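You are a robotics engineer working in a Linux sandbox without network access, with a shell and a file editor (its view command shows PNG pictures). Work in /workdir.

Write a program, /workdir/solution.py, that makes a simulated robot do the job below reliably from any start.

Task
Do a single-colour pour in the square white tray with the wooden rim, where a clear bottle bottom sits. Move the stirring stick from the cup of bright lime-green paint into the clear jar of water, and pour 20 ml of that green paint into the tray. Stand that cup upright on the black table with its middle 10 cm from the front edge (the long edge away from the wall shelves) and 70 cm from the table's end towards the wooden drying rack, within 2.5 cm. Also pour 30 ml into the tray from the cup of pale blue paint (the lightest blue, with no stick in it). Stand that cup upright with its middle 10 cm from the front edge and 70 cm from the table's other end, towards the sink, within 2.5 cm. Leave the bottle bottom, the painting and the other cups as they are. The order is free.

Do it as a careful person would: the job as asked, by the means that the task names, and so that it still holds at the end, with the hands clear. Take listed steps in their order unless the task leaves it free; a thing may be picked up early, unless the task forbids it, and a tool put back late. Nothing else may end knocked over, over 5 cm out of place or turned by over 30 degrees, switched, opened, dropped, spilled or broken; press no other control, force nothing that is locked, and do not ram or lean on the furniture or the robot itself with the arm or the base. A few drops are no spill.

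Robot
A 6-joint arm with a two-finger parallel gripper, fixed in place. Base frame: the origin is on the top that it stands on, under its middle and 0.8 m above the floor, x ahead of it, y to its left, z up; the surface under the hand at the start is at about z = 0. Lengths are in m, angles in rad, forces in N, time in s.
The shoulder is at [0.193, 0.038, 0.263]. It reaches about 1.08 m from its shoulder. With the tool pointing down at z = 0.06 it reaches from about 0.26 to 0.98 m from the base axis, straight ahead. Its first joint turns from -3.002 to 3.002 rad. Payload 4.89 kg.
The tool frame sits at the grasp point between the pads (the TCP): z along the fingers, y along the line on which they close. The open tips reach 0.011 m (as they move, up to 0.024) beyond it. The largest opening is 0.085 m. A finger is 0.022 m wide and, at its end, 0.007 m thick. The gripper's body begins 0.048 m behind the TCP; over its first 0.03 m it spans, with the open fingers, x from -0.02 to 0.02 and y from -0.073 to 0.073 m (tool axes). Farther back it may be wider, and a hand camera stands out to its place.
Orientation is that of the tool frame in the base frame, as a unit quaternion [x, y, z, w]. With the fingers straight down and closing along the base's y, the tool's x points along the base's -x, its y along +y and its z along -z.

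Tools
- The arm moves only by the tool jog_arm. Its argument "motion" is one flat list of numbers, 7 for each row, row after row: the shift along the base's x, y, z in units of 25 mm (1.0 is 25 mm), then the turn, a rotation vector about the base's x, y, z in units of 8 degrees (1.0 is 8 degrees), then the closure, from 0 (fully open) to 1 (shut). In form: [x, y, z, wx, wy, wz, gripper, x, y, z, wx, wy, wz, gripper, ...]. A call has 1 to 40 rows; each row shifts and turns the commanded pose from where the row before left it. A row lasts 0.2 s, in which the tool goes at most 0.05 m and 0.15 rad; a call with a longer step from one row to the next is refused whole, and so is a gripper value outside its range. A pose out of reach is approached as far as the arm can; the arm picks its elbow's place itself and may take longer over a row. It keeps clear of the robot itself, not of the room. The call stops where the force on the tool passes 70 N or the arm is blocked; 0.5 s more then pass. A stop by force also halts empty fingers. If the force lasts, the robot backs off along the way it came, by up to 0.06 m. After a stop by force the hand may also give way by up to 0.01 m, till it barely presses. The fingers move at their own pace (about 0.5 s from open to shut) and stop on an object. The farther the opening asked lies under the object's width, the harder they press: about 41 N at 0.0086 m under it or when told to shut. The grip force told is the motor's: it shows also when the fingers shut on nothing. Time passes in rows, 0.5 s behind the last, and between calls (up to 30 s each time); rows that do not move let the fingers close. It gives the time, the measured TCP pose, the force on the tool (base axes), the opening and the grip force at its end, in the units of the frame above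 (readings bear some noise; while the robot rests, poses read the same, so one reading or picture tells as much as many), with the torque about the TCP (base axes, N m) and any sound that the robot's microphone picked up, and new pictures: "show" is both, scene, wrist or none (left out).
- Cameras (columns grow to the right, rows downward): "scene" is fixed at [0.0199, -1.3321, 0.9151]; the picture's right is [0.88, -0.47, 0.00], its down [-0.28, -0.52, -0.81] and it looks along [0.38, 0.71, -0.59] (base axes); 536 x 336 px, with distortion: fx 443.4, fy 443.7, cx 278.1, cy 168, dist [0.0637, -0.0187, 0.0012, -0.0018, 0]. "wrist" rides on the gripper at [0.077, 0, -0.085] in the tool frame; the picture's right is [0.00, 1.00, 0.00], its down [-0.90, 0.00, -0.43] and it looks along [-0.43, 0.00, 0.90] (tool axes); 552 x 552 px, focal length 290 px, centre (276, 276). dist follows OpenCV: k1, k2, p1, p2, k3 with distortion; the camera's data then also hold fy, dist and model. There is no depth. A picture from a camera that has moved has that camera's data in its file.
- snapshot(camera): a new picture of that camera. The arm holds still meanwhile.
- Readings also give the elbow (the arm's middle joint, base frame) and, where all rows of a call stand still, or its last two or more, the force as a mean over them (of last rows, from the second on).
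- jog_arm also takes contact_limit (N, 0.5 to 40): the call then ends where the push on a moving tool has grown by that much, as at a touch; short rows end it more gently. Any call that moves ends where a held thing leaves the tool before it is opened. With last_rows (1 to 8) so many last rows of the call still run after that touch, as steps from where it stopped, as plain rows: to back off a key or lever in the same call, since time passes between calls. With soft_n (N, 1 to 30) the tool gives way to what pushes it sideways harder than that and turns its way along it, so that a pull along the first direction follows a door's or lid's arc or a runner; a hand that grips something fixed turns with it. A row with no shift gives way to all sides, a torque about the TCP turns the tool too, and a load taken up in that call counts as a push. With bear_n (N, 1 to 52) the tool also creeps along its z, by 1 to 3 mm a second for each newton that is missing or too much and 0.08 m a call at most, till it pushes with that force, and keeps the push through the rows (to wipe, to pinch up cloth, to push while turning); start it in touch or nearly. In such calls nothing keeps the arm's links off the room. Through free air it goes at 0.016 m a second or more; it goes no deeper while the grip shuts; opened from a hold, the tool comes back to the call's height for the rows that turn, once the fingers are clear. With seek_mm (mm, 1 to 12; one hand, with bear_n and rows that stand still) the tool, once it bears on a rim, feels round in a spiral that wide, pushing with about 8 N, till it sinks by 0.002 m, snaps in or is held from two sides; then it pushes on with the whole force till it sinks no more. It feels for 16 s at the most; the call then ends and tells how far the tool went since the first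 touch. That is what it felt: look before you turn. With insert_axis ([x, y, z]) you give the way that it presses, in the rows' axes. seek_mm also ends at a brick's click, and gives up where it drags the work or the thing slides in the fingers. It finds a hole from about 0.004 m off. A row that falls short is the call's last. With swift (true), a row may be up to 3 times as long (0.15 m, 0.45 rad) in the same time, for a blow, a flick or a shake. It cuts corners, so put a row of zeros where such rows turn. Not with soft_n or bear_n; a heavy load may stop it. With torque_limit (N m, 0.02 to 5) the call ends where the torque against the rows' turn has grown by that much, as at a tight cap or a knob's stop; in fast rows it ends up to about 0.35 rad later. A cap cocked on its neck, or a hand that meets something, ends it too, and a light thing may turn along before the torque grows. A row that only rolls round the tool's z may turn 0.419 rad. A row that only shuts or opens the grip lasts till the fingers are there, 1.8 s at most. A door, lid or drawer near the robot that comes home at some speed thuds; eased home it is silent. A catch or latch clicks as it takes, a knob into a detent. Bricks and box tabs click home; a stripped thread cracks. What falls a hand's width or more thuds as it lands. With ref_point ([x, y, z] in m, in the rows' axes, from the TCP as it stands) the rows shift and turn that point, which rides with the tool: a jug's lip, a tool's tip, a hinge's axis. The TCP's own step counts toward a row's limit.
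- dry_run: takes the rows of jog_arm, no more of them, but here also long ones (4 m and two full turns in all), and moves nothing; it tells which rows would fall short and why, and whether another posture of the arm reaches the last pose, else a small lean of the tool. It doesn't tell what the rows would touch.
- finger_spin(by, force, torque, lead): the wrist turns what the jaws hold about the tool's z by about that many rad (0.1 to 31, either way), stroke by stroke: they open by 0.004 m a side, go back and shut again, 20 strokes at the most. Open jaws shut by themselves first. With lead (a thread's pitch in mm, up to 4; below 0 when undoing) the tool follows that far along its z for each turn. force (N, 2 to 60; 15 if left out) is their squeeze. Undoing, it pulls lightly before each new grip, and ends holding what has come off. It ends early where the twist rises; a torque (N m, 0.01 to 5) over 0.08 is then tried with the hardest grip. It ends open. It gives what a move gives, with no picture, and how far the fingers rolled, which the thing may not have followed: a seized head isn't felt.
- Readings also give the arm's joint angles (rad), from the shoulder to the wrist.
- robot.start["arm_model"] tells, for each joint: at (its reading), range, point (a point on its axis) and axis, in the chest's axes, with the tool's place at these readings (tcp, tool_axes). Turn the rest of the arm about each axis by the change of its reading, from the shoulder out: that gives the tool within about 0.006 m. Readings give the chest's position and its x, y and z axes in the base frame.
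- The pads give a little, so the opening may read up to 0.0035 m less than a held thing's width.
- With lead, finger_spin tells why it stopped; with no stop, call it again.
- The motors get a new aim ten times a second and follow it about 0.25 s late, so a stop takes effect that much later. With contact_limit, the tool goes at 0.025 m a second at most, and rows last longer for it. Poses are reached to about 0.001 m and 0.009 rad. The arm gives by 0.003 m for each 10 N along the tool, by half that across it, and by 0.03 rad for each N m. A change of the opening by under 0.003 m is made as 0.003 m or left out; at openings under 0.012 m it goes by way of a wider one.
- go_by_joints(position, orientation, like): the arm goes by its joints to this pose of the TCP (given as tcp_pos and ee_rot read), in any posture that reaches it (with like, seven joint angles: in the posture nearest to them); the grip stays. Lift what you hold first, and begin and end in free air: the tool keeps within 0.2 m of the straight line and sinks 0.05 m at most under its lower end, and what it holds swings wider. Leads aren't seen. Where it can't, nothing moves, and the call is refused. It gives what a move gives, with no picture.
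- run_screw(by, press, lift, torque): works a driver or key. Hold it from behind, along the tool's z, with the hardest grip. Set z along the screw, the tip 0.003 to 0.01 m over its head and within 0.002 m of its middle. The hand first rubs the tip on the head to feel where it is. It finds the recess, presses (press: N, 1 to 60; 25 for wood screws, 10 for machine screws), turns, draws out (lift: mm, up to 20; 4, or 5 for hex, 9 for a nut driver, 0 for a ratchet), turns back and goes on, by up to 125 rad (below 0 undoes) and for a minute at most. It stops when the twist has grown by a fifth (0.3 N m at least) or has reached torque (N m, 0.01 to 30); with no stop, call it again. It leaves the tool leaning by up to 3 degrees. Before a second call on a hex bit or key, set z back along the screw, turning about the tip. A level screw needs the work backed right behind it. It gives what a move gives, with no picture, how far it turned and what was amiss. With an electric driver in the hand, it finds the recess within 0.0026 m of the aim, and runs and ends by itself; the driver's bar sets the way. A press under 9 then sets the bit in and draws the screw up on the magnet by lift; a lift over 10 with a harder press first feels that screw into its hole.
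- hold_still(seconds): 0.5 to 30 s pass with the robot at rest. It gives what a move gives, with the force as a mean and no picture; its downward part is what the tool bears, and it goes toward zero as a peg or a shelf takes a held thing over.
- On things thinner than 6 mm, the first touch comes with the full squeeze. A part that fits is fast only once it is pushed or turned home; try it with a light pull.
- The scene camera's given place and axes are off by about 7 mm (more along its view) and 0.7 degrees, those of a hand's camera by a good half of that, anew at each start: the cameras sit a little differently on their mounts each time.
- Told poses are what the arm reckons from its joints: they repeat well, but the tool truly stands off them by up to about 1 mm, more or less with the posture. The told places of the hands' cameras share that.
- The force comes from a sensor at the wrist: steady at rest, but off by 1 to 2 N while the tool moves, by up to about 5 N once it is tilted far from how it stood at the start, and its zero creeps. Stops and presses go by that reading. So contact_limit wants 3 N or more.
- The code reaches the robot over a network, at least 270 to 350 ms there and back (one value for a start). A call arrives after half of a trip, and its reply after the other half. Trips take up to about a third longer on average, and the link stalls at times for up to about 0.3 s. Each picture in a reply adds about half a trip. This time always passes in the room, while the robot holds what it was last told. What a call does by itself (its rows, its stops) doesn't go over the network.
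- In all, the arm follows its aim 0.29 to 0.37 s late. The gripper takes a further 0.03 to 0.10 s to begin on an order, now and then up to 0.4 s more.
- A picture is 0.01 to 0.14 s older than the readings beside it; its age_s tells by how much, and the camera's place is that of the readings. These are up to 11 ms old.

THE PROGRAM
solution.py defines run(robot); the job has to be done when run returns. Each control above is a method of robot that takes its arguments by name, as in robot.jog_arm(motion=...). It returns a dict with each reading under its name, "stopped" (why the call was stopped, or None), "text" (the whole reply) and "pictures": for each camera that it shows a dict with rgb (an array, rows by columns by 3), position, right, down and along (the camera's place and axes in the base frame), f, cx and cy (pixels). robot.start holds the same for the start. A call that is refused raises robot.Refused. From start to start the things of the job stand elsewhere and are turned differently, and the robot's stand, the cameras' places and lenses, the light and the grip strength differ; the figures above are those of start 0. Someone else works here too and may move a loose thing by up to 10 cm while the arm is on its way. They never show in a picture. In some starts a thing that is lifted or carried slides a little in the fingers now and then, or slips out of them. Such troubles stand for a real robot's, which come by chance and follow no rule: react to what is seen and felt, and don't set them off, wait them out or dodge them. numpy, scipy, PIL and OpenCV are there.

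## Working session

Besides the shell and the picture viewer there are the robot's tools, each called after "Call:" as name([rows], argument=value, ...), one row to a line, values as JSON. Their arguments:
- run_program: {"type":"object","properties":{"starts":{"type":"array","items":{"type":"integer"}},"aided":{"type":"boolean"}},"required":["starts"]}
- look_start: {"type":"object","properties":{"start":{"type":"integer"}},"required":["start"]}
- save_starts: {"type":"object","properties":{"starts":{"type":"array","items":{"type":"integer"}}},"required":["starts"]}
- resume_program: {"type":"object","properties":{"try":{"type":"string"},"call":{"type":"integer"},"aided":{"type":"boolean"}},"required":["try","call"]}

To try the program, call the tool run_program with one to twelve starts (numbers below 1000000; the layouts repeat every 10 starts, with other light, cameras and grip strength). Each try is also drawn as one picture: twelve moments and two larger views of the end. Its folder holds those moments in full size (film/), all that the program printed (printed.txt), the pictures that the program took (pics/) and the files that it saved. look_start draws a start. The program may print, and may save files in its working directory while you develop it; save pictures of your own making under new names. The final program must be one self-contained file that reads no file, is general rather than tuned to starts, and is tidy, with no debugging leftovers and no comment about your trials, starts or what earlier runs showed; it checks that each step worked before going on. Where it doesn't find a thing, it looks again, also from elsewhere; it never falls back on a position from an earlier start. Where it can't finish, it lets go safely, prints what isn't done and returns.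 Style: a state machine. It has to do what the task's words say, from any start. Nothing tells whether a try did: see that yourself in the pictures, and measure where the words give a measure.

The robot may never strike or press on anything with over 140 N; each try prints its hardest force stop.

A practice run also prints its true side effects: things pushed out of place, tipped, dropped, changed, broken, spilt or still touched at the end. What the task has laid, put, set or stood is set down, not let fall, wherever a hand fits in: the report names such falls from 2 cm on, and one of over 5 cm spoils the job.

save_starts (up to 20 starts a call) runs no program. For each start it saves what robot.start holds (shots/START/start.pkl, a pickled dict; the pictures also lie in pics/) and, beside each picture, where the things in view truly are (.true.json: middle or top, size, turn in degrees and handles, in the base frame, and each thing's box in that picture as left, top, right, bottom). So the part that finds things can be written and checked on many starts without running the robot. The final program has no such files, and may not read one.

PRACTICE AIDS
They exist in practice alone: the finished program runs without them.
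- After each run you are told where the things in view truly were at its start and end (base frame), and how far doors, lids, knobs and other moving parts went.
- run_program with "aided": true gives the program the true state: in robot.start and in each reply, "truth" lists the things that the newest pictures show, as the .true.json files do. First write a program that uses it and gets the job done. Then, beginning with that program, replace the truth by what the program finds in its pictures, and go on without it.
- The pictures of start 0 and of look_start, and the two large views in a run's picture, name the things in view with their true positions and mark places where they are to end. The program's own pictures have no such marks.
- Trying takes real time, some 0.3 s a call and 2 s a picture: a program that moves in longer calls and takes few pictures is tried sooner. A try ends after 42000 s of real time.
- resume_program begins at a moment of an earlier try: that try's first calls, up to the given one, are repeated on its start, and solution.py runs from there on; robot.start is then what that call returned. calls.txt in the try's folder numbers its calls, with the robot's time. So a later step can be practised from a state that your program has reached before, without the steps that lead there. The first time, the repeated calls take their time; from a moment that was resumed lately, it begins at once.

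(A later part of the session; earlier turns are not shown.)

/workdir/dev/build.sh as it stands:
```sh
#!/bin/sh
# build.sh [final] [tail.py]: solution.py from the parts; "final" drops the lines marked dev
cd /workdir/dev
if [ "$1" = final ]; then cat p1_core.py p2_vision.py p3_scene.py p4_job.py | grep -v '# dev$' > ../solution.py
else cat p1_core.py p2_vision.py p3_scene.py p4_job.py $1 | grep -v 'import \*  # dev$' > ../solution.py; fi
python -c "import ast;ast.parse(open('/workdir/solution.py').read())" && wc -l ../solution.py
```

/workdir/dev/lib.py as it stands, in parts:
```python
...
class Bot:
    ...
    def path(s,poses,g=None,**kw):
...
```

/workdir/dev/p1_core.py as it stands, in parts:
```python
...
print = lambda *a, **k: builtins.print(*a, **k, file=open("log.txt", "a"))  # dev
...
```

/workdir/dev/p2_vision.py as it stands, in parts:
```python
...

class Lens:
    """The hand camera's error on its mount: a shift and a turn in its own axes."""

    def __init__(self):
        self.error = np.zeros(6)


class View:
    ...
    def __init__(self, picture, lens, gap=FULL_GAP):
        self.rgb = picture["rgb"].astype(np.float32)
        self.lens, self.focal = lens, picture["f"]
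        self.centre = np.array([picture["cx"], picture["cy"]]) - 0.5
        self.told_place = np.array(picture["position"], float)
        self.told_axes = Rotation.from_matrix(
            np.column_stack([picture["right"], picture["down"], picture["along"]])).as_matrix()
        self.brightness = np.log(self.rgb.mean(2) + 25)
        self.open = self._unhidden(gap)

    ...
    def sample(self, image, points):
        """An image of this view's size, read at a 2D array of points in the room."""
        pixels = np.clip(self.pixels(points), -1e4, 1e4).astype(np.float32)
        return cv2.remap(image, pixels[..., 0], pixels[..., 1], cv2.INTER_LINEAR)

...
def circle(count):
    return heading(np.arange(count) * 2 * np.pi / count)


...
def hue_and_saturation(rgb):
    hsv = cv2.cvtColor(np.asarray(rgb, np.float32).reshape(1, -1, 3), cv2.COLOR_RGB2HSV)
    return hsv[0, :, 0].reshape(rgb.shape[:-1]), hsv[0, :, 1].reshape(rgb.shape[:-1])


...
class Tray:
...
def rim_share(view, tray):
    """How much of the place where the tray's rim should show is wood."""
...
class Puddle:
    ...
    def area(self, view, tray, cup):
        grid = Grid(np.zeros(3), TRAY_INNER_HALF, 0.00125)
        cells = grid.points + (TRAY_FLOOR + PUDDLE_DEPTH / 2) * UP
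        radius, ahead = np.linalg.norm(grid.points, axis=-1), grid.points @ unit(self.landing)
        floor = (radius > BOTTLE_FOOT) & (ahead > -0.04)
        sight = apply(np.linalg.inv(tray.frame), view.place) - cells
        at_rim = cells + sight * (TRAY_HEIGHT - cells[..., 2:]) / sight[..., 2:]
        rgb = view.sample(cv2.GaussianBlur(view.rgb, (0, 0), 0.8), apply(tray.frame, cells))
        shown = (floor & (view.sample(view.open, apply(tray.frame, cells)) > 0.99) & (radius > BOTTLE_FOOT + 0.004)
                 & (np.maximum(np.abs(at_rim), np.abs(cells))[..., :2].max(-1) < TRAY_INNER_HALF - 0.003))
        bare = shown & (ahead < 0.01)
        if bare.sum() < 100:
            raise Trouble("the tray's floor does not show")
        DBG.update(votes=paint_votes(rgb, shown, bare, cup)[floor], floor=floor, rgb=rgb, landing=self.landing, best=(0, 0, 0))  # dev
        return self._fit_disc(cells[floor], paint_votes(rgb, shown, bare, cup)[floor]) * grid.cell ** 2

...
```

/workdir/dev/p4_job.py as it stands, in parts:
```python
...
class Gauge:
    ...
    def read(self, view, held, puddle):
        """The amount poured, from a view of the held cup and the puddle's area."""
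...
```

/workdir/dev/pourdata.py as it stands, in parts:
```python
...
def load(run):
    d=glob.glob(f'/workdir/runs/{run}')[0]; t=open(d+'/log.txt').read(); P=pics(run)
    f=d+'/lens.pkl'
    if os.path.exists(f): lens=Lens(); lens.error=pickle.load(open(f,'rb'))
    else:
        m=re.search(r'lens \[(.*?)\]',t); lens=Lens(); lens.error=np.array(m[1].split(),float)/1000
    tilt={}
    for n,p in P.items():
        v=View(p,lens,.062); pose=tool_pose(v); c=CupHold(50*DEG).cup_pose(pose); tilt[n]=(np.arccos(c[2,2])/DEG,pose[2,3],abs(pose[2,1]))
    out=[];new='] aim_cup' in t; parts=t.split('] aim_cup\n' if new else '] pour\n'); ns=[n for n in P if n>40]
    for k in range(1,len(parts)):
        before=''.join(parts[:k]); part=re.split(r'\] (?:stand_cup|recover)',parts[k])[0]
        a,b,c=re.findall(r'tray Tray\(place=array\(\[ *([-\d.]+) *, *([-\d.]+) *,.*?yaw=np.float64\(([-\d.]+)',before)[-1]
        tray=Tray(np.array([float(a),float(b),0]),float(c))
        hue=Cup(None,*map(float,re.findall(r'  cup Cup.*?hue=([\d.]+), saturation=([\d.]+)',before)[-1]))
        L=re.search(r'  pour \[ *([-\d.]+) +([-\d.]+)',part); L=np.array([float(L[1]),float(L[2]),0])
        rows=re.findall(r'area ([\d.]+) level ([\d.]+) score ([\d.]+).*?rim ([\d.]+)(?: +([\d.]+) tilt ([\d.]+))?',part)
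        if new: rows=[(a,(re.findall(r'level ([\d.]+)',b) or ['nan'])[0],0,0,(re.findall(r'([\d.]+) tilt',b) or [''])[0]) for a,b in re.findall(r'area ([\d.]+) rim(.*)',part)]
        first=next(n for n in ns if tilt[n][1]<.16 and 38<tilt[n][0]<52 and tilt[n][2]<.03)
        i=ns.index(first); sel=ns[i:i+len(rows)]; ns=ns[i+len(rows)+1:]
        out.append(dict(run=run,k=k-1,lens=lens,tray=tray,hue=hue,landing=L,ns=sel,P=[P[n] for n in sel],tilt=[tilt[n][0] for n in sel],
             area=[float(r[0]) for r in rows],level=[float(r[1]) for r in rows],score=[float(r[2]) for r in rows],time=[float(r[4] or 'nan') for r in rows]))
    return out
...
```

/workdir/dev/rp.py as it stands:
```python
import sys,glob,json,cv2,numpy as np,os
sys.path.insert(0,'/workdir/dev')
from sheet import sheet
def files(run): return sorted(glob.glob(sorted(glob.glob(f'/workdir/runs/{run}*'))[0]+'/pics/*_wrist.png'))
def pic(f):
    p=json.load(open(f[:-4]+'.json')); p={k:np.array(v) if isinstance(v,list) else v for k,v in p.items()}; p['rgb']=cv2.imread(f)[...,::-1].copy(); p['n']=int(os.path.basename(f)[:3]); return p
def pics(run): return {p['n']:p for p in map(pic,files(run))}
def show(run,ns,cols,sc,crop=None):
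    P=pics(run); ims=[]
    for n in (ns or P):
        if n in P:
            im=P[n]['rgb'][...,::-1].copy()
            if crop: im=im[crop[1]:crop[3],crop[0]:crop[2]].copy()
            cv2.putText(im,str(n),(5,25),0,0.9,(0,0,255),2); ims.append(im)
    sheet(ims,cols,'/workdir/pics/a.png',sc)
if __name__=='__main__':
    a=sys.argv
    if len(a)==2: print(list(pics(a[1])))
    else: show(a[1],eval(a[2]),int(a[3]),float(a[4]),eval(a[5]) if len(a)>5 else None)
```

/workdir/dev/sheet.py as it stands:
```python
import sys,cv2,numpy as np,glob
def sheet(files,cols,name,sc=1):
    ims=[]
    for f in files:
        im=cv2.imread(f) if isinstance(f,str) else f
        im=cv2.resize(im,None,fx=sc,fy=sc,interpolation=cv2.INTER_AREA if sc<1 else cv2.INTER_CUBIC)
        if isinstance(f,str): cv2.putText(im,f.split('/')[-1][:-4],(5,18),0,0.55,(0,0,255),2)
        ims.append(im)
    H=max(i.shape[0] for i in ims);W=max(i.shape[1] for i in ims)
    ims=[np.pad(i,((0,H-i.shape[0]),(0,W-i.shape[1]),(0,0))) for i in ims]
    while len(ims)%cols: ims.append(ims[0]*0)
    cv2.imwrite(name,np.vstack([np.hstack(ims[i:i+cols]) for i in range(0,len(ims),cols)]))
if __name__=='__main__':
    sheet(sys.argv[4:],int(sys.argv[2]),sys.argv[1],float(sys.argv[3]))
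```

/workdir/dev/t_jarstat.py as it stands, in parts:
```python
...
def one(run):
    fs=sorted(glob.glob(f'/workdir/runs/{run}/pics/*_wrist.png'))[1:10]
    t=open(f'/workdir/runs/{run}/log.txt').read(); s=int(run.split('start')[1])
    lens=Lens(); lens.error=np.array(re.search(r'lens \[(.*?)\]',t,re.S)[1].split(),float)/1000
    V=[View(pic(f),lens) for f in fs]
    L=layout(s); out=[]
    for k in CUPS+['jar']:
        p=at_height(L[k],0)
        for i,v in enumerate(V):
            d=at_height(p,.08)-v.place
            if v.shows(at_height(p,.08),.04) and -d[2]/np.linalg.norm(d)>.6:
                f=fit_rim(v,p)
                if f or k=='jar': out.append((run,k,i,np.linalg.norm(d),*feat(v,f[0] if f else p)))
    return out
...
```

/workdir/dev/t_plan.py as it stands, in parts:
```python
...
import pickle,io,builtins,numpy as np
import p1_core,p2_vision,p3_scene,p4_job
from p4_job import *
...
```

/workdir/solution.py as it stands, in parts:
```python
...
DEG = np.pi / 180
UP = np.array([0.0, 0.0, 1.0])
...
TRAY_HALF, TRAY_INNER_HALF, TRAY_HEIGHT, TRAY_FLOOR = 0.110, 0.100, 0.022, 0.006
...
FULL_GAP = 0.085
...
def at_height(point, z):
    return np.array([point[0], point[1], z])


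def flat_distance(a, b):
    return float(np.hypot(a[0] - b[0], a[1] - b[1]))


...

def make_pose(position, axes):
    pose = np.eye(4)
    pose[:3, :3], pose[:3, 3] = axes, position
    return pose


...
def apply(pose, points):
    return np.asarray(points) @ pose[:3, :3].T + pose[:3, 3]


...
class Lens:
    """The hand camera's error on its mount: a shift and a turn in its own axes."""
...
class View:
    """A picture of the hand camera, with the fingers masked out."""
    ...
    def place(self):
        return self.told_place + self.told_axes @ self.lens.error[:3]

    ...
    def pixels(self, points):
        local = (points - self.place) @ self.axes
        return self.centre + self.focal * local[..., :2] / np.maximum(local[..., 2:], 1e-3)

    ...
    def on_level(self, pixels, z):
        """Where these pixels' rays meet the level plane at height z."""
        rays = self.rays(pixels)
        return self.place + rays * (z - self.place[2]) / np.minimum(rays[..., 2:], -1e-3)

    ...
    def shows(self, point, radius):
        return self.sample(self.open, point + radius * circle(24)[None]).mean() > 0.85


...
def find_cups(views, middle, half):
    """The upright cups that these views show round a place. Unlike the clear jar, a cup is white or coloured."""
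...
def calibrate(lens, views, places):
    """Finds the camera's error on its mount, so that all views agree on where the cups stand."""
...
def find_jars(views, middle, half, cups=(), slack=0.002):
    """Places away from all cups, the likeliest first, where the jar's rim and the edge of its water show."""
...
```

View /workdir/pics/a.png

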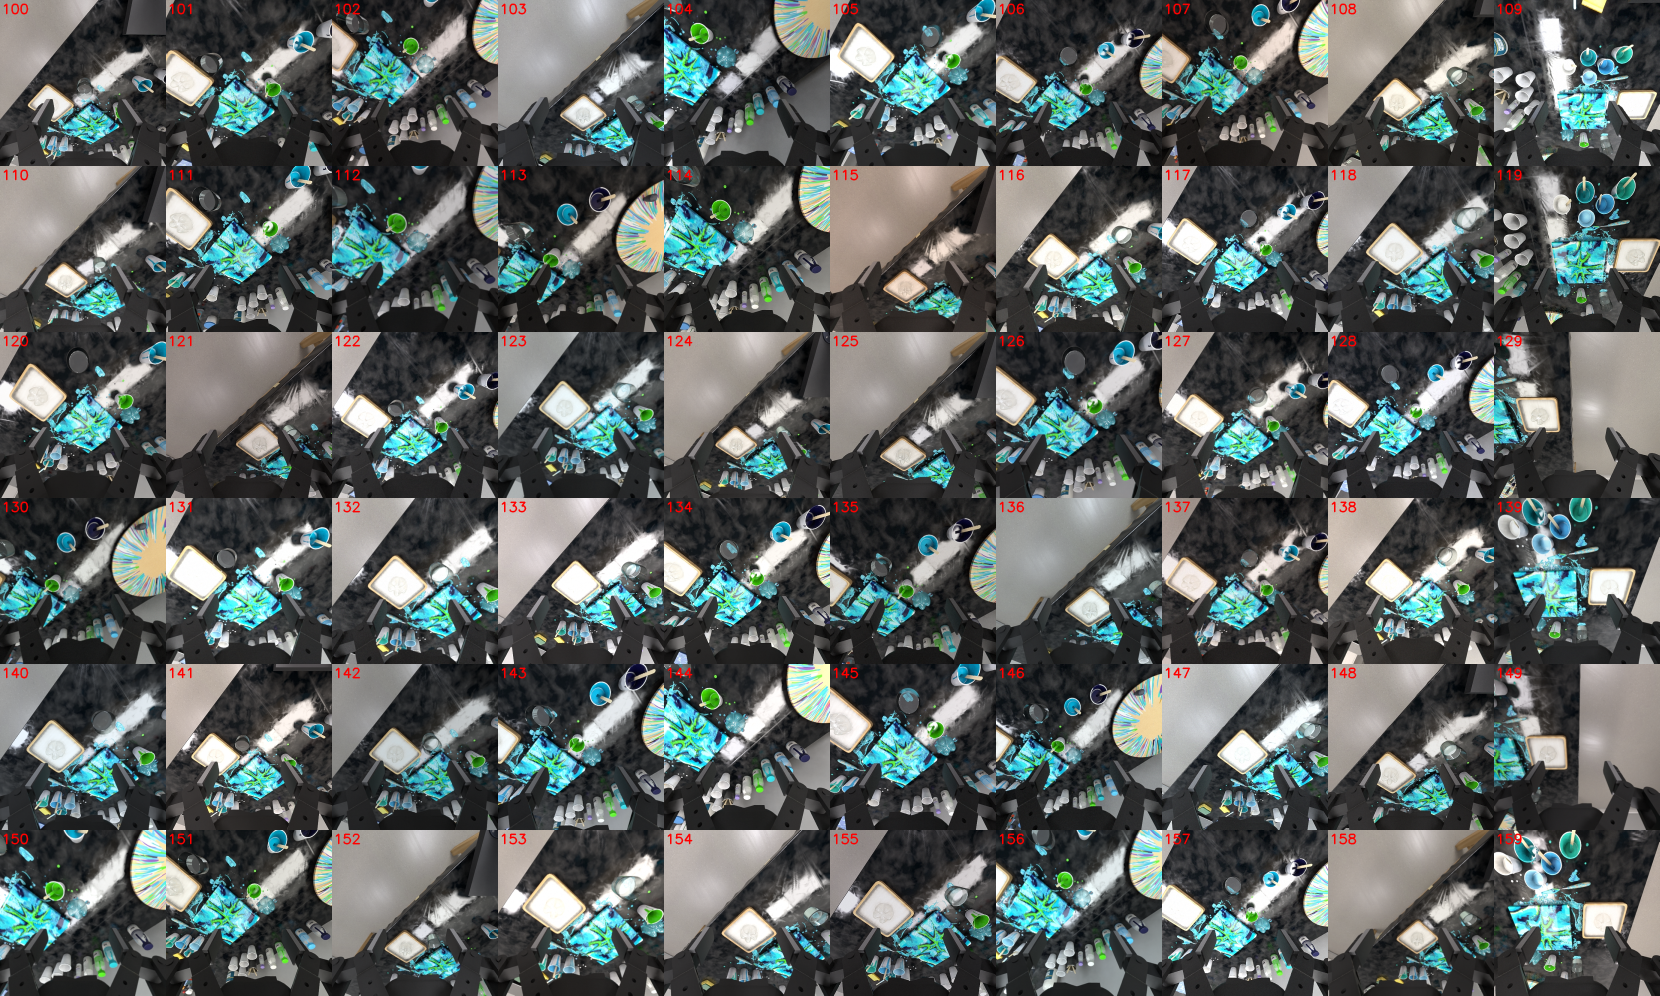

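```bash
cd /workdir && cat > dev/t_wb1.py <<'EOF'
import sys,pickle; sys.path.insert(0,'/workdir'); sys.path.insert(0,'/workdir/dev')
from solution import *
import rp
def body(rgb):
    return rgb[512:548,215:337].reshape(-1,3).astype(float)
def greys(rgb):
    rgb=cv2.blur(rgb.astype(np.float32),(5,5)).reshape(-1,3)
    ok=(rgb.max(1)<240)&(rgb.min(1)>25)
    c=np.log(rgb[ok][:,[0,2]]/rgb[ok][:,1:2]); m=np.zeros(2)
    for w in (.15,.1,.06,.04,.04):
        m=np.median(c[np.linalg.norm(c-m,axis=1)<w],axis=0)
    return m
for s in (20,22,29,27):
    P=rp.pics(f'025_start{s}'); print('start',s)
    for n in list(P)[:14]+list(P)[30::14]:
        b=body(P[n]['rgb']).mean(0)
        print(n,b.round(1),np.log(b[[0,2]]/b[1]).round(3),greys(P[n]['rgb']).round(3), P[n]['rgb'].mean().round())
EOF
python3 dev/t_wb1.py
```

```text
start 20
0 [43.  45.2 46.2] [-0.051  0.021] [-0.029 -0.017] 109.0
2 [49.4 52.2 51.4] [-0.055 -0.016] [-0.053 -0.005] 90.0
5 [37.6 40.9 40.7] [-0.084 -0.005] [-0.038 -0.014] 100.0
7 [41.3 43.8 44.8] [-0.059  0.024] [-0.03  -0.018] 111.0
10 [48.5 51.4 53.4] [-0.058  0.038] [-0.053  0.004] 98.0
12 [24.6 27.6 27.7] [-0.115  0.004] [-0.055  0.004] 119.0
16 [53.5 57.  59.3] [-0.062  0.039] [-0.065  0.035] 85.0
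18 [30.7 32.5 33. ] [-0.058  0.016] [-0.062  0.023] 82.0
21 [26.1 28.4 27.7] [-0.087 -0.024] [-0.062  0.007] 83.0
23 [51.9 54.8 54.5] [-0.055 -0.006] [-0.06   0.004] 74.0
26 [32.4 35.2 34.4] [-0.082 -0.022] [-0.064  0.009] 99.0
28 [51.8 54.8 54.4] [-0.055 -0.007] [-0.061  0.003] 74.0
31 [30.1 33.  32.6] [-0.093 -0.013] [-0.06  -0.001] 84.0
33 [67.4 71.5 71.3] [-0.06  -0.003] [-0.061  0.005] 91.0
94 [32.4 35.1 34.4] [-0.082 -0.021] [-0.063  0.009] 99.0
131 [23.4 25.5 24.1] [-0.088 -0.056] [-0.051 -0.008] 91.0
161 [24.8 26.8 24.2] [-0.076 -0.102] [-0.047 -0.023] 105.0
190 [17.5 20.8 16.2] [-0.174 -0.249] [-0.052 -0.015] 86.0
231 [57.5 62.5 65.5] [-0.084  0.047] [-0.079  0.04 ] 92.0
262 [20.8 27.2 27.4] [-0.266  0.008] [-0.049 -0.012] 106.0
291 [19.8 30.4 32.9] [-0.428  0.077] [-0.051 -0.003] 112.0
328 [42.2 45.5 45.9] [-0.075  0.007] [-0.066  0.007] 86.0
start 22
0 [31.9 32.6 32.9] [-0.021  0.008] [-0.019  0.006] 83.0
2 [53.  53.6 52.1] [-0.011 -0.028] [-0.011 -0.016] 88.0
5 [51.  52.5 51.8] [-0.029 -0.013] [ 0.    -0.021] 118.0
7 [46.1 46.5 46.9] [-0.009  0.008] [ 0.011 -0.025] 120.0
10 [69.4 70.  72. ] [-0.008  0.028] [-0.007 -0.006] 113.0
12 [29.3 31.  30.5] [-0.054 -0.014] [-0.012 -0.007] 118.0
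16 [57.8 58.5 60.2] [-0.013  0.027] [-0.018  0.025] 98.0
18 [37.7 37.9 38.1] [-0.007  0.004] [-0.016  0.01 ] 96.0
21 [32.4 33.  31.8] [-0.02  -0.038] [-0.017 -0.003] 90.0
23 [67.  67.5 65.8] [-0.007 -0.025] [-0.013 -0.009] 84.0
26 [34.  34.6 33.4] [-0.018 -0.035] [-0.017 -0.003] 93.0
28 [68.2 68.7 67.1] [-0.007 -0.024] [-0.013 -0.008] 86.0
31 [41.2 42.1 42.7] [-0.021  0.013] [-0.02   0.007] 94.0
39 [30.8 30.8 30.9] [-0.     0.002] [-0.013  0.001] 75.0
89 [24.  24.1 22.1] [-0.003 -0.086] [-0.006 -0.023] 87.0
119 [27.6 27.6 24.7] [-0.003 -0.111] [-0.009 -0.028] 104.0
157 [65.  65.9 67.2] [-0.013  0.019] [-0.02   0.018] 77.0
191 [20.4 25.1 25.4] [-0.206  0.012] [-0.005 -0.029] 97.0
221 [18.1 24.7 26.1] [-0.312  0.056] [-0.008 -0.016] 98.0
260 [69.9 70.6 72.7] [-0.01   0.029] [ 0.017 -0.036] 105.0
start 29
0 [35.9 34.5 34.7] [0.039 0.006] [0.034 0.006] 101.0
2 [56.7 54.1 55.1] [0.047 0.019] [0.04 0.01] 110.0
5 [29.7 28.7 29. ] [0.034 0.009] [0.031 0.014] 103.0
7 [39.  37.2 37.6] [0.047 0.01 ] [0.032 0.009] 94.0
10 [64.8 62.4 64.4] [0.039 0.032] [0.039 0.005] 125.0
12 [44.4 42.3 42.3] [ 0.047 -0.   ] [ 0.037 -0.004] 137.0
16 [43.4 41.5 41.8] [0.045 0.007] [0.033 0.011] 94.0
18 [58.7 56.3 56.8] [0.041 0.007] [0.034 0.012] 104.0
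21 [43.9 42.5 42.1] [ 0.03  -0.012] [ 0.032 -0.001] 93.0
25 [38.7 37.5 35.7] [ 0.031 -0.051] [0.03  0.006] 99.0
28 [66.1 63.3 61.6] [ 0.043 -0.028] [ 0.034 -0.007] 102.0
31 [40.1 47.7 48.4] [-0.173  0.013] [0.027 0.011] 100.0
34 [39.5 37.7 38. ] [0.048 0.009] [0.034 0.012] 88.0
36 [57.6 55.3 55.7] [0.04  0.006] [0.034 0.011] 102.0
109 [40.  38.8 37. ] [ 0.03  -0.049] [0.029 0.007] 102.0
143 [27.3 26.4 23.8] [ 0.031 -0.103] [ 0.042 -0.018] 93.0
172 [23.2 23.1 18.9] [ 0.004 -0.202] [ 0.038 -0.027] 92.0
208 [48.5 51.2 52. ] [-0.053  0.016] [0.026 0.011] 96.0
242 [18.4 22.6 23.8] [-0.207  0.048] [ 0.039 -0.024] 96.0
271 [21.8 26.1 27.1] [-0.18   0.038] [ 0.037 -0.009] 112.0
300 [25.1 30.6 31.9] [-0.2    0.041] [0.033 0.009] 118.0
start 27
0 [25.4 25.2 24.4] [ 0.008 -0.03 ] [ 0.009 -0.025] 78.0
2 [48.1 46.8 44.9] [ 0.028 -0.041] [ 0.009 -0.026] 89.0
5 [36.7 36.4 35. ] [ 0.007 -0.04 ] [ 0.008 -0.026] 94.0
7 [40.9 40.  39. ] [ 0.023 -0.024] [ 0.021 -0.034] 104.0
10 [64.7 63.9 64.5] [0.014 0.009] [ 0.015 -0.026] 106.0
12 [31.7 32.7 31.4] [-0.031 -0.041] [ 0.011 -0.025] 123.0
16 [49.1 48.4 48.6] [0.016 0.004] [ 0.007 -0.002] 73.0
18 [52.2 51.4 50.8] [ 0.015 -0.012] [ 0.007 -0.009] 77.0
21 [32.8 32.6 30.7] [ 0.008 -0.057] [ 0.009 -0.022] 86.0
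23 [70.8 69.5 66.7] [ 0.018 -0.041] [ 0.01  -0.027] 87.0
26 [30.9 30.6 28.9] [ 0.008 -0.058] [ 0.009 -0.022] 81.0
28 [66.2 65.  62.4] [ 0.019 -0.04 ] [ 0.01  -0.028] 82.0
31 [34.5 34.4 34.2] [ 0.004 -0.006] [ 0.005 -0.018] 80.0
39 [30.8 30.  29.6] [ 0.028 -0.014] [ 0.01  -0.018] 66.0
90 [27.4 27.4 24.1] [ 0.001 -0.129] [ 0.014 -0.038] 95.0
120 [25.5 25.6 21.4] [-0.004 -0.18 ] [ 0.015 -0.046] 101.0
152 [26.  27.3 22.4] [-0.051 -0.198] [ 0.011 -0.032] 97.0
194 [23.2 29.4 29.2] [-0.24  -0.009] [ 0.019 -0.049] 100.0
224 [21.9 27.3 26.5] [-0.222 -0.03 ] [ 0.016 -0.042] 106.0
253 [24.9 33.9 35.3] [-0.308  0.04 ] [ 0.012 -0.026] 117.0
291 [48.2 48.1 48.4] [0.002 0.005] [ 0.035 -0.05 ] 98.0
```

```bash
cd /workdir && cat > dev/t_wb2.py <<'EOF'
import sys,pickle,glob; sys.path.insert(0,'/workdir'); sys.path.insert(0,'/workdir/dev')
from solution import *
import rp
from sheet import sheet
# crops of the green cup in close views of all final runs
ims=[]
for s in range(20,30):
    P=rp.pics(f'025_start{s}'); place=np.array({0:(.563,-.146),4:(.528,-.111),9:(.948,-.345)}.get(s%10,(.563,-.076))+(0.08,))
    k=0
    for n,p in P.items():
        v=View(p,Lens())
        if abs(v.place[2]-.27)<.02 and flat_distance(v.place,place)<.2 and v.shows(place,.035) and np.linalg.norm(v.pixels(place)-[276,215])<30:
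            c=v.pixels(place).astype(int); im=cv2.resize(p['rgb'][c[1]-80:c[1]+80,c[0]-80:c[0]+80,::-1],None,fx=1.6,fy=1.6)
            cv2.putText(im,f'{s}:{n}',(5,20),0,0.6,(0,0,255),2); ims.append(im); k+=1
            if k==(6 if s==29 else 2): break
sheet(ims,6,'/workdir/pics/a.png',1)
EOF
python3 dev/t_wb2.py
```

```text
(no output)
```

View /workdir/pics/a.png

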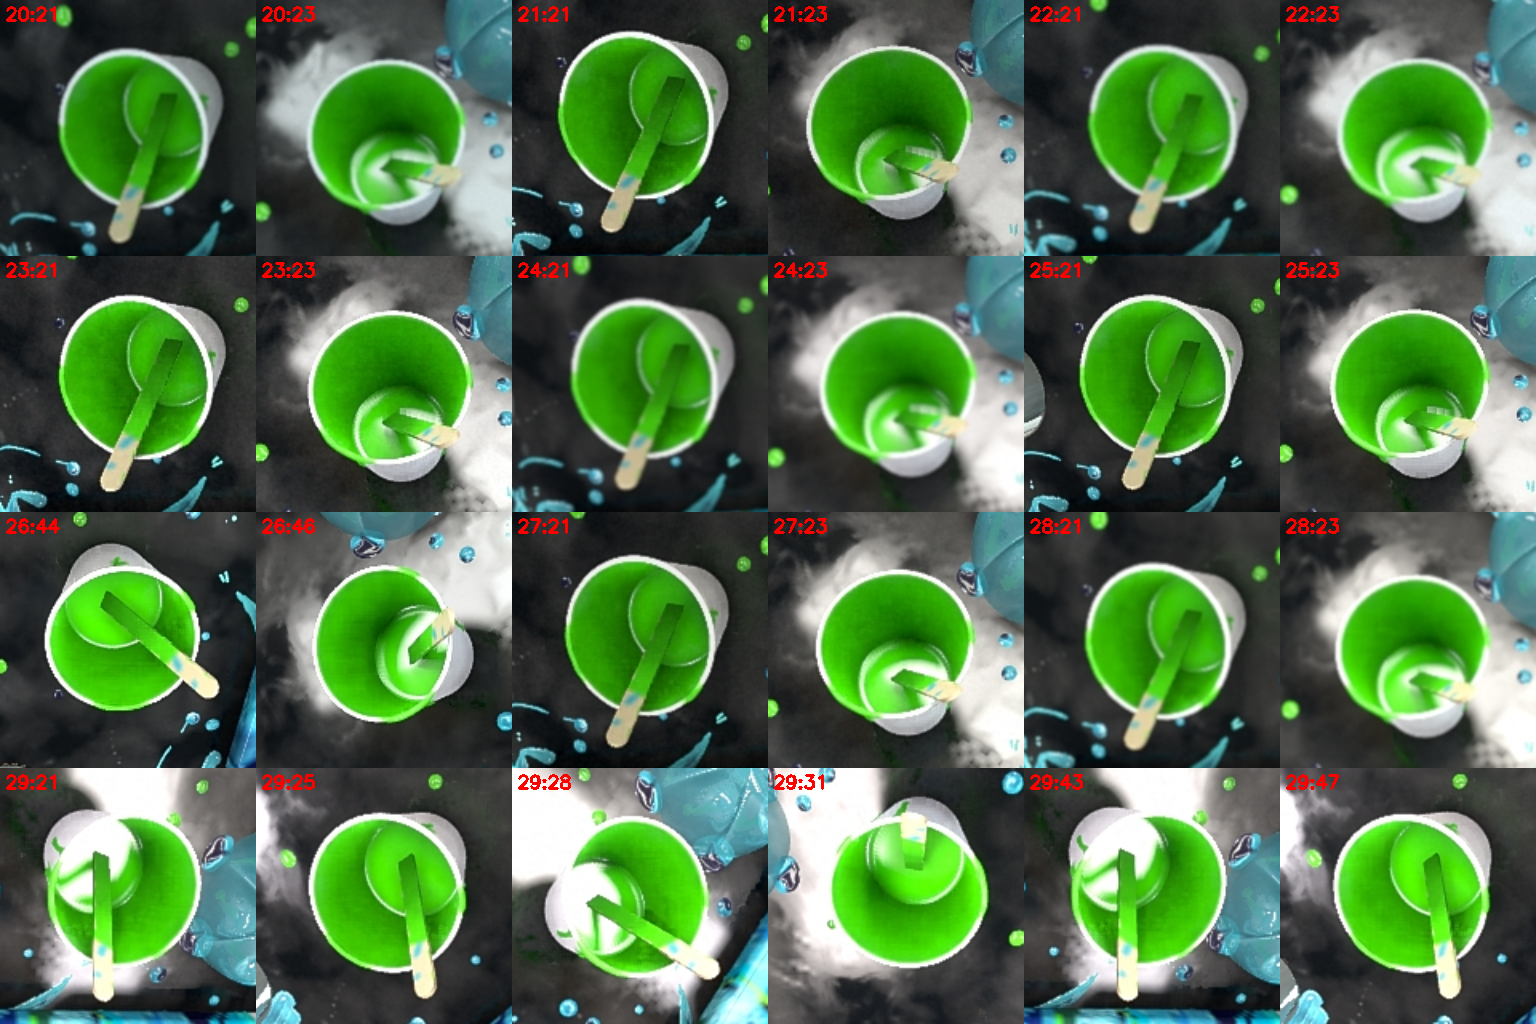

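```bash
cd /workdir && cat > dev/t_wb3.py <<'EOF'
import sys,pickle,glob; sys.path.insert(0,'/workdir'); sys.path.insert(0,'/workdir/dev')
from solution import *
def greys(rgb):
    rgb=cv2.blur(rgb.astype(np.float32),(5,5)).reshape(-1,3)
    ok=(rgb.max(1)<240)&(rgb.min(1)>25)
    c=np.log(rgb[ok][:,[0,2]]/rgb[ok][:,1:2]); m=np.zeros(2)
    for w in (.2,.1,.06,.04,.04):
        m=np.median(c[np.linalg.norm(c-m,axis=1)<w],axis=0)
    return m
rows=[]
for s in list(range(20))+list(range(100,160)):
    rgb=cv2.imread(f'/workdir/shots/{s}/pics/000_wrist.png')[...,::-1]
    g=rgb.astype(np.float32).mean(2)
    body=g[512:548,215:337]
    noise=np.std(body-cv2.blur(body,(5,5)))
    lap=np.abs(cv2.Laplacian(cv2.GaussianBlur(g,(0,0),.6),cv2.CV_32F)); gr=np.hypot(cv2.Sobel(g,cv2.CV_32F,1,0),cv2.Sobel(g,cv2.CV_32F,0,1))
    top=gr>np.percentile(gr,97)
    rows.append((s,*greys(rgb),g.mean(),np.percentile(g,99),(rgb.min(2)>250).mean()*100,noise,10*lap[top].mean()/gr[top].mean()))
R=np.array(rows)
for i,n in enumerate('logR logB mean p99 clip% noise sharp'.split(),1):
    o=np.argsort(R[:,i]); print(n,'low',[(int(R[j,0]),round(R[j,i],3)) for j in o[:5]],'high',[(int(R[j,0]),round(R[j,i],3)) for j in o[-5:]],'| 0-19:',R[:20,i].min().round(3),R[:20,i].max().round(3))
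EOF
python3 dev/t_wb3.py | sed 's/np.float64//g'
```

```text
logR low [(156, (-0.051)), (140, (-0.043)), (123, (-0.037)), (143, (-0.027)), (6, (-0.023))] high [(149, (0.056)), (11, (0.062)), (121, (0.066)), (107, (0.076)), (115, (0.121))] | 0-19: -0.023 0.062
logB low [(115, (-0.085)), (108, (-0.065)), (5, (-0.057)), (10, (-0.054)), (129, (-0.05))] high [(155, (0.022)), (145, (0.024)), (143, (0.028)), (140, (0.044)), (128, (0.045))] | 0-19: -0.057 0.008
mean low [(135, (66.129)), (112, (70.099)), (113, (74.48)), (106, (74.789)), (101, (76.656))] high [(103, (116.05)), (154, (117.528)), (14, (119.81)), (147, (120.835)), (133, (122.442))] | 0-19: 79.167 119.81
p99 low [(5, (190.0)), (112, (201.667)), (142, (207.333)), (121, (208.667)), (135, (216.333))] high [(8, (255.0)), (105, (255.0)), (147, (255.0)), (153, (255.0)), (157, (255.0))] | 0-19: 190.0 255.0
clip% low [(6, (0.0)), (5, (0.0)), (13, (0.0)), (19, (0.0)), (102, (0.0))] high [(157, (5.788)), (133, (5.976)), (153, (6.176)), (109, (6.435)), (131, (7.067))] | 0-19: 0.0 3.867
noise low [(149, (0.538)), (141, (0.553)), (120, (0.558)), (3, (0.56)), (134, (0.636))] high [(126, (12.054)), (11, (13.299)), (124, (13.388)), (111, (14.044)), (143, (18.55))] | 0-19: 0.56 13.299
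sharp low [(112, (0.418)), (150, (0.437)), (18, (0.447)), (123, (0.468)), (130, (0.48))] high [(129, (1.191)), (4, (1.21)), (121, (1.219)), (111, (1.23)), (155, (1.232))] | 0-19: 0.447 1.21
```

```bash
cd /workdir && cp -r dev /workdir/dev_backup_025 && python3 - <<'EOF'
import re
p='dev/p1_core.py'; s=open(p).read()
i=s.find('class Lens:'); print(i)
for f in ('p1_core','p2_vision','p3_scene','p4_job'):
    t=open(f'dev/{f}.py').read(); print(f,'class Lens' in t, [l for l in t.splitlines() if l.endswith('# dev')].__len__())
EOF
grep -n "# dev$" dev/p[1-4]*.py | cut -c1-220; cat shots/131/pics/000_wrist.true.json | head -c 900
```

```text
-1
p1_core False 2
p2_vision True 7
p3_scene False 1
p4_job False 25
dev/p1_core.py:15:import builtins  # dev
dev/p1_core.py:16:print = lambda *a, **k: builtins.print(*a, **k, file=open("log.txt", "a"))  # dev
dev/p2_vision.py:1:from p1_core import *  # dev
dev/p2_vision.py:292:    DBG.update(rim=score.max())  # dev
dev/p2_vision.py:520:        DBG.update(votes=paint_votes(rgb, shown, bare, cup)[floor], floor=floor, rgb=rgb, landing=self.landing, best=(0, 0, 0))  # dev
dev/p2_vision.py:533:                DBG.update(best=(best, count, score.argmax() * 0.00025, (centre - self.landing)[:2]))  # dev
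dev/p2_vision.py:539:DBG = {}  # dev
dev/p2_vision.py:540:# dev
dev/p2_vision.py:541:# dev
dev/p3_scene.py:1:from p2_vision import *  # dev
dev/p4_job.py:1:from p3_scene import *  # dev
dev/p4_job.py:137:        print(f"      film {self.films[-1]:.2f} level {self.fills[-1]:.1f}", end="")  # dev
dev/p4_job.py:140:            print(f"  thin {self.manner is THIN} scatter {sum(film > 0.3 for film in self.films)} full {np.median(self.fills):.1f}", end="")  # dev
dev/p4_job.py:144:        print(f"      area {puddle * 1e4:.1f} rim {DBG['rim']:.2f}", end="")  # dev
dev/p4_job.py:205:            print(f"[{self.arm.reading['time']:.0f}] {state.__name__}")  # dev
dev/p4_job.py:225:        print("  table", self.scene.table, "lens", np.round(self.scene.lens.error * 1000, 1))  # dev
dev/p4_job.py:234:        print("  green", cup)  # dev
dev/p4_job.py:256:        print("  stick gap", arm.gap, arm.squeeze)  # dev
dev/p4_job.py:264:        print("  cup again", fit and np.round(1000 * (fit[0] - cup.place), 1))  # dev
dev/p4_job.py:279:        print("  held stick", self.arm.gap, stick and np.round([stick.score, *apply(np.linalg.inv(frame), stick.foot)], 4))  # dev
dev/p4_job.py:298:            print("  jar again", jar is not None and jar - aimed)  # dev
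dev/p4_job.py:309:        print("  stick down", arm.pose[2, 3] - descent[-1][2, 3])  # dev
dev/p4_job.py:315:        print("  stick in jar", stick)  # dev
dev/p4_job.py:338:        print("  cup", cup)  # dev
dev/p4_job.py:351:        print("  yaw", np.degrees(wrap(yaw - azimuth(scene.table.along))), hold.grip[:3, 2])  # dev
dev/p4_job.py:367:                print("  grip", self.arm.asked_gap, self.arm.gap, self.arm.squeeze)  # dev
dev/p4_job.py:385:        print("  held cup", self.arm.gap, self.arm.squeeze, np.round(1000 * apply(np.linalg.inv(self.hold.cup_pose(self.arm.pose)), held.pose[:3, 3]), 1), round(DBG['rim'], 2))  # dev
dev/p4_job.py:406:            print("  tray", tray)  # dev
dev/p4_job.py:419:        print("  pour", self.landing, np.degrees(wrap(self.yaw - azimuth(self.scene.tray.place - self.landing))), self.portion.puddle.landing)  # dev
dev/p4_job.py:452:            print(f"    {clock + span:.1f} tilt {np.degrees(self.tilt):.1f} poured {portion.poured:.1f} flow {flows[-1]:.2f}")  # dev
dev/p4_job.py:461:            print()  # dev
dev/p4_job.py:463:        print("  poured", np.round(readings, 1))  # dev
dev/p4_job.py:481:        print("  set down", touched, np.round(1000 * (hold.cup_pose(arm.pose)[:3, 3] - place), 1))  # dev
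dev/p4_job.py:495:        print("  stands", np.round(1000 * (portion.cup.place - self.goal(portion)), 1), self.goal(portion))  # dev
dev/p4_job.py:540:                print("  review", np.round(1000 * (portion.cup.place - self.goal(portion)), 1))  # dev
{"time_s": 0.0, "things": [{"name": "green stirring stick", "centre": [0.569, -0.086, 0.053], "size": [0.002, 0.01, 0.114], "yaw": -60.0, "tilt": 32, "foot_top_z": [0.004, 0.102], "box": [375, 271, 392, 313]}, {"name": "rinse water jar", "centre": [0.453, -0.34, 0.05], "size": [0.084, 0.084, 0.1], "yaw": 50.0, "tilt": 0, "foot_top_z": [0.0, 0.1], "box": [155, 168, 236, 247]}, {"name": "green paint cup", "centre": [0.563, -0.076, 0.04], "size": [0.068, 0.068, 0.08], "yaw": -45.0, "tilt": 0, "foot_top_z": [0.0, 0.08], "box": [366, 252, 427, 311]}, {"name": "lipped pouring panel", "centre": [0.552, -0.509, 0.011], "size": [0.22, 0.22, 0.022], "yaw": -45.0, "tilt": 0, "foot_top_z": [0.0, 0.022], "box": [4, 158, 203, 342]}, {"name": "painting table", "centre": [0.778, -0.283, -0.4], "size": [1.907, 1.007, 0.8], "yaw": -45.0, "tilt": 0, "foot_top_z": [-0.8, 0.0], "box": [0, 0, 552, 552]}, {"na
```

```bash
cd /workdir && python3 - <<'EOF'
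p='dev/p2_vision.py'; s=open(p).read()
old=s[s.index('class Lens:'):s.index('        self.lens, self.focal = lens')]
new='''def colour_cast(rgb):
    """The logarithms of red, green and blue over green in a picture's many grey parts."""
    colours = cv2.blur(rgb, (5, 5))[::3, ::3].reshape(-1, 3)
    logs = np.log(colours[(colours.min(1) > 25) & (colours.max(1) < 240)])
    tints, cast = logs - logs[:, 1:2], np.zeros(3)
    for width in (0.25, 0.1, 0.06, 0.04):
        cast = np.median(tints[np.linalg.norm(tints - cast, axis=1) < width], axis=0)
    return cast


class Lens:
    """The hand camera's faults: a shift and a turn on its mount, in its own axes, and its colour cast."""

    def __init__(self):
        self.error, self.casts = np.zeros(6), []

    def balanced(self, rgb):
        """A picture without the cast that the first pictures show; burnt-out parts stay white."""
        if len(self.casts) < 9:
            self.casts.append(colour_cast(rgb))
        intact = np.clip((255 - rgb.min(2, keepdims=True)) / 20, 0, 1)
        return np.minimum(rgb * np.exp(-np.median(self.casts, axis=0) * intact), 255).astype(np.float32)


class View:
    """A picture of the hand camera, with the fingers masked out."""

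    def __init__(self, picture, lens, gap=FULL_GAP):
        self.raw = picture["rgb"].astype(np.float32)
        self.rgb = lens.balanced(self.raw)
'''
s=s.replace(old,new)
s=s.replace("rgb = view.sample(cv2.GaussianBlur(view.rgb, (0, 0), 0.8), apply(tray.frame, cells))","rgb = view.sample(cv2.GaussianBlur(view.raw, (0, 0), 0.8), apply(tray.frame, cells))")
open(p,'w').write(s)
EOF
dev/build.sh final
cat > dev/t_wb4.py <<'EOF'
import sys,pickle,glob,json; sys.path.insert(0,'/workdir'); sys.path.insert(0,'/workdir/dev')
from solution import *
def stat(px):
    px=px.reshape(-1,3); c=np.median(px,0); h,s=hue_and_saturation(c); return f'{c.round().astype(int)} h{h:.0f} s{s:.2f}'
for s in [156,140,123,115,107,121,108,128,131,109,153,133,112,135,142,150,105,138,157,147,100,101]:
    st=pickle.load(open(f'/workdir/shots/{s}/start.pkl','rb')); v=View(st['pictures']['wrist'],Lens())
    T={t['name']:t for t in json.load(open(f'/workdir/shots/{s}/pics/000_wrist.true.json'))['things']}
    out=f'{s} cast {v.lens.casts[0][[0,2]].round(3)}'
    if 'lipped pouring panel' in T:
        t=T['lipped pouring panel']; tray=Tray(at_height(t['centre'],0),t['yaw']*DEG)
        sp=circle(120); sq=sp/np.abs(sp).max(1,keepdims=True)
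        rings=np.array([apply(tray.frame,r*sq+TRAY_HEIGHT*UP) for r in np.linspace(.098,.112,8)])
        px=v.sample(v.rgb,rings); op=v.sample(v.open,rings).min(0)>.9
        if op.sum()>10:
            sat=hue_and_saturation(px)[1]*(px.max(-1)>100); b=px[sat.argmax(0),np.arange(120)][op]
            fl=apply(tray.frame,.075*sq+TRAY_FLOOR*UP)[None]
            f=v.sample(v.rgb,fl)[0][v.sample(v.open,fl)[0]>.9]
            out+=f' rim {stat(b)} share {rim_share(v,tray):.2f} floor {stat(f) if len(f) else None}'
    print(out)
EOF
python3 dev/t_wb4.py
```

```text
1805 ../solution.py
156 cast [-0.051  0.011] rim [165 136  94] h36 s0.43 share 0.97 floor [255 255 255] h98 s0.00
140 cast [-0.041  0.042] rim [225 190 137] h36 s0.39 share 0.99 floor [245 244 238] h53 s0.03
123 cast [-0.037  0.017] rim [144 162 143] h116 s0.12 share 0.97 floor [243 244 243] h118 s0.01
115 cast [ 0.121 -0.085] rim [181 161 124] h38 s0.31 share 0.99 floor [212 216 215] h162 s0.02
107 cast [ 0.076 -0.05 ] rim [111  89  58] h35 s0.48 share 0.98 floor [206 207 204] h65 s0.01
121 cast [ 0.066 -0.028] rim [178 154 118] h36 s0.34 share 0.99 floor [201 205 205] h175 s0.02
108 cast [ 0.052 -0.065] rim [152 178 150] h116 s0.16 share 0.99 floor [242 249 250] h190 s0.03
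128 cast [-0.003  0.045] rim [172 145 105] h36 s0.39 share 0.96 floor [255 255 254] h58 s0.00
131 cast [-0.005  0.007] rim [254 241 176] h50 s0.31 share 0.87 floor [254 255 254] h109 s0.00
109 cast [-0.007  0.015] rim [161 135  96] h36 s0.40 share 0.89 floor [255 255 254] h61 s0.00
153 cast [ 0.04  -0.025] rim [173 154 127] h35 s0.27 share 0.96 floor [255 255 255] h209 s0.00
133 cast [ 0.042 -0.   ] rim [167 170 147] h68 s0.14 share 0.75 floor [255 255 255] h193 s0.00
112 cast [0.013 0.007]
135 cast [ 0.017 -0.007] rim [208 182 134] h39 s0.36 share 0.97 floor [217 220 218] h138 s0.01
142 cast [-0.015  0.007] rim [194 167 125] h37 s0.36 share 0.99 floor [204 210 210] h183 s0.03
150 cast [-0.014 -0.003]
105 cast [-0.006  0.006] rim [252 218 163] h37 s0.35 share 0.98 floor [255 255 254] h69 s0.00
138 cast [ 0.054 -0.045] rim [238 225 172] h49 s0.28 share 0.70 floor [253 254 255] h194 s0.01
157 cast [-0.003  0.019] rim [245 224 168] h44 s0.32 share 0.90 floor [254 255 254] h81 s0.00
147 cast [-0.016  0.009] rim [244 215 165] h38 s0.32 share 0.93 floor [255 254 254] h31 s0.00
100 cast [ 0.032 -0.012] rim [220 194 144] h39 s0.35 share 0.99 floor [235 241 242] h186 s0.03
101 cast [ 0.02  -0.011] rim [236 204 149] h38 s0.37 share 0.99 floor [247 247 244] h56 s0.01
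```

```bash
cd /workdir && cat > dev/t_stickset.py <<'EOF'
"""collects pairs of close views of cups and of the jar from runs -> dev/stickset.pkl"""
import sys,pickle,glob,json,re,os; sys.path.insert(0,'/workdir'); sys.path.insert(0,'/workdir/dev')
from solution import *
import rp
latest={}
for d in sorted(glob.glob('/workdir/runs/0*')):
    n,s=re.match(r'.*/(\d+)_start(\d+)',d).groups()
    if int(n)>=20 and int(n)!=23 or (int(n)==19 and s=='0'): latest[int(s)]=os.path.basename(d)
out=pickle.load(open('/workdir/dev/stickset.pkl','rb')) if os.path.exists('/workdir/dev/stickset.pkl') else []
have={o['run'] for o in out}
for s,run in latest.items():
    if run in have: continue
    P={p['n']:p for p in map(rp.pic,sorted(glob.glob(f'/workdir/runs/{run}/pics/*_wrist.png')))}; ns=list(P); lens=Lens()
    views=[View(P[n],lens) for n in ns[1:10]]
    cups=find_cups(views,np.array([.6,-.3,0]),.6); calibrate(lens,views,[c.place for c in cups])
    close=[n for n in ns if abs(P[n]['position'][2]-.27)<.004]
    for a,b in zip(close,close[1:]):
        if ns.index(b)!=ns.index(a)+1: continue
        vs=[View(P[n],lens) for n in (a,b)]
        aim=[v.on_level(np.array([276,276-v.focal*np.tan(12*DEG)]),.08) for v in vs]
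        if flat_distance(*aim)>.02: continue
        c=[c for c in find_cups(vs,aim[0],.08) if flat_distance(c.place,aim[0])<.04]
        j=None if c else find_jars(vs,aim[0],.1)
        if c or j: out.append(dict(run=run,ns=(a,b),err=lens.error.copy(),casts=lens.casts,place=c[0].place if c else j[0][1],kind='jar' if not c else 'green' if c[0].hue<140 else 'blue',hue=c and (c[0].hue,c[0].saturation)))
    print(run,[(o['kind'],o['ns'][0]) for o in out if o['run']==run],flush=True)
pickle.dump(out,open('/workdir/dev/stickset.pkl','wb'))
EOF
time timeout 570 python3 dev/t_stickset.py 2>&1 | cut -c1-200
```

```text
019_start0 [('jar', 15), ('green', 20), ('green', 22), ('green', 25), ('jar', 48), ('green', 53), ('blue', 158)]
024_start1 [('jar', 16), ('green', 21), ('green', 23), ('green', 26), ('jar', 49), ('green', 54), ('blue', 160)]
020_start11 [('jar', 16), ('green', 21), ('green', 23), ('green', 26), ('jar', 49), ('green', 54), ('blue', 154)]
020_start12 [('jar', 16), ('green', 21), ('green', 23), ('green', 26), ('jar', 49), ('green', 54), ('blue', 156)]
024_start13 [('jar', 16), ('green', 21), ('green', 23), ('green', 26), ('jar', 37), ('green', 42), ('jar', 67), ('green', 72), ('green', 82), ('blue', 189), ('blue', 200), ('blue', 234), ('green', 356
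024_start2 [('jar', 16), ('green', 21), ('green', 23), ('green', 26), ('green', 43), ('jar', 65), ('green', 70), ('blue', 185)]
022_start3 [('jar', 16), ('green', 21), ('blue', 26)]
024_start4 [('jar', 16), ('green', 21), ('green', 23), ('green', 26), ('jar', 49), ('green', 54), ('blue', 160)]
022_start5 [('jar', 16), ('green', 21), ('blue', 26)]
024_start6 [('jar', 16), ('green', 21), ('green', 23), ('green', 26), ('jar', 37), ('green', 42), ('jar', 67), ('green', 72), ('green', 82), ('blue', 192), ('jar', 202), ('blue', 206), ('blue', 240), 
024_start7 [('jar', 16), ('green', 21), ('green', 23), ('green', 26), ('green', 43), ('jar', 65), ('green', 70), ('blue', 179)]
022_start8 [('jar', 16), ('green', 21), ('blue', 26)]
024_start9 [('jar', 16), ('green', 21), ('green', 25), ('green', 28), ('jar', 40), ('green', 45), ('jar', 71), ('green', 75), ('green', 89), ('blue', 193), ('blue', 203), ('blue', 233), ('green', 349)
022_start14 [('jar', 16), ('green', 21), ('blue', 26)]
024_start15 [('jar', 16), ('green', 21), ('green', 23), ('green', 26), ('jar', 49), ('green', 54), ('blue', 172)]
024_start10 [('jar', 16), ('green', 21), ('green', 23), ('green', 26), ('green', 37), ('jar', 68), ('green', 73), ('jar', 83), ('green', 88), ('blue', 203), ('blue', 215), ('blue', 246), ('green', 358
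024_start19 [('jar', 16), ('green', 21), ('jar', 26), ('green', 31), ('jar', 56), ('jar', 61), ('green', 66), ('green', 199), ('blue', 204), ('blue', 235), ('green', 359), ('blue', 363)]
025_start20 [('jar', 16), ('green', 21), ('green', 23), ('green', 26), ('jar', 31), ('green', 40), ('jar', 45), ('green', 54), ('jar', 59), ('green', 67), ('jar', 73), ('green', 81), ('jar', 86), ('gr
025_start21 [('jar', 16), ('green', 21), ('green', 23), ('green', 26), ('green', 43), ('jar', 65), ('green', 70), ('blue', 184), ('green', 290), ('blue', 294)]
025_start22 [('jar', 16), ('green', 21), ('green', 23), ('green', 26), ('jar', 49), ('green', 54), ('blue', 153), ('green', 262), ('blue', 266)]
025_start23 [('jar', 16), ('green', 21), ('green', 23), ('green', 26), ('jar', 49), ('green', 54), ('blue', 171), ('green', 286), ('blue', 290)]
025_start24 [('jar', 16), ('green', 21), ('green', 23), ('green', 26), ('jar', 49), ('green', 54), ('blue', 170), ('green', 294), ('blue', 298)]
025_start25 [('jar', 16), ('green', 21), ('green', 23), ('green', 26), ('jar', 49), ('green', 54), ('blue', 174), ('green', 297), ('blue', 302)]
025_start26 [('jar', 16), ('jar', 21), ('jar', 26), ('jar', 39), ('green', 44), ('green', 46), ('green', 49), ('jar', 70), ('green', 75), ('blue', 184), ('green', 309), ('blue', 314)]
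025_start27 [('jar', 16), ('green', 21), ('green', 23), ('green', 26), ('jar', 49), ('green', 54), ('blue', 166), ('green', 287), ('blue', 291)]
025_start28 [('jar', 16), ('green', 21), ('green', 23), ('green', 26), ('jar', 49), ('green', 54), ('blue', 160), ('green', 280), ('blue', 285)]
025_start29 [('jar', 16), ('green', 21), ('green', 25), ('green', 28), ('jar', 34), ('green', 43), ('jar', 50), ('green', 60), ('jar', 67), ('green', 77), ('jar', 101), ('green', 105), ('blue', 208), 
real	3m7.914s
user	3m10.980s
sys	0m1.359s
```

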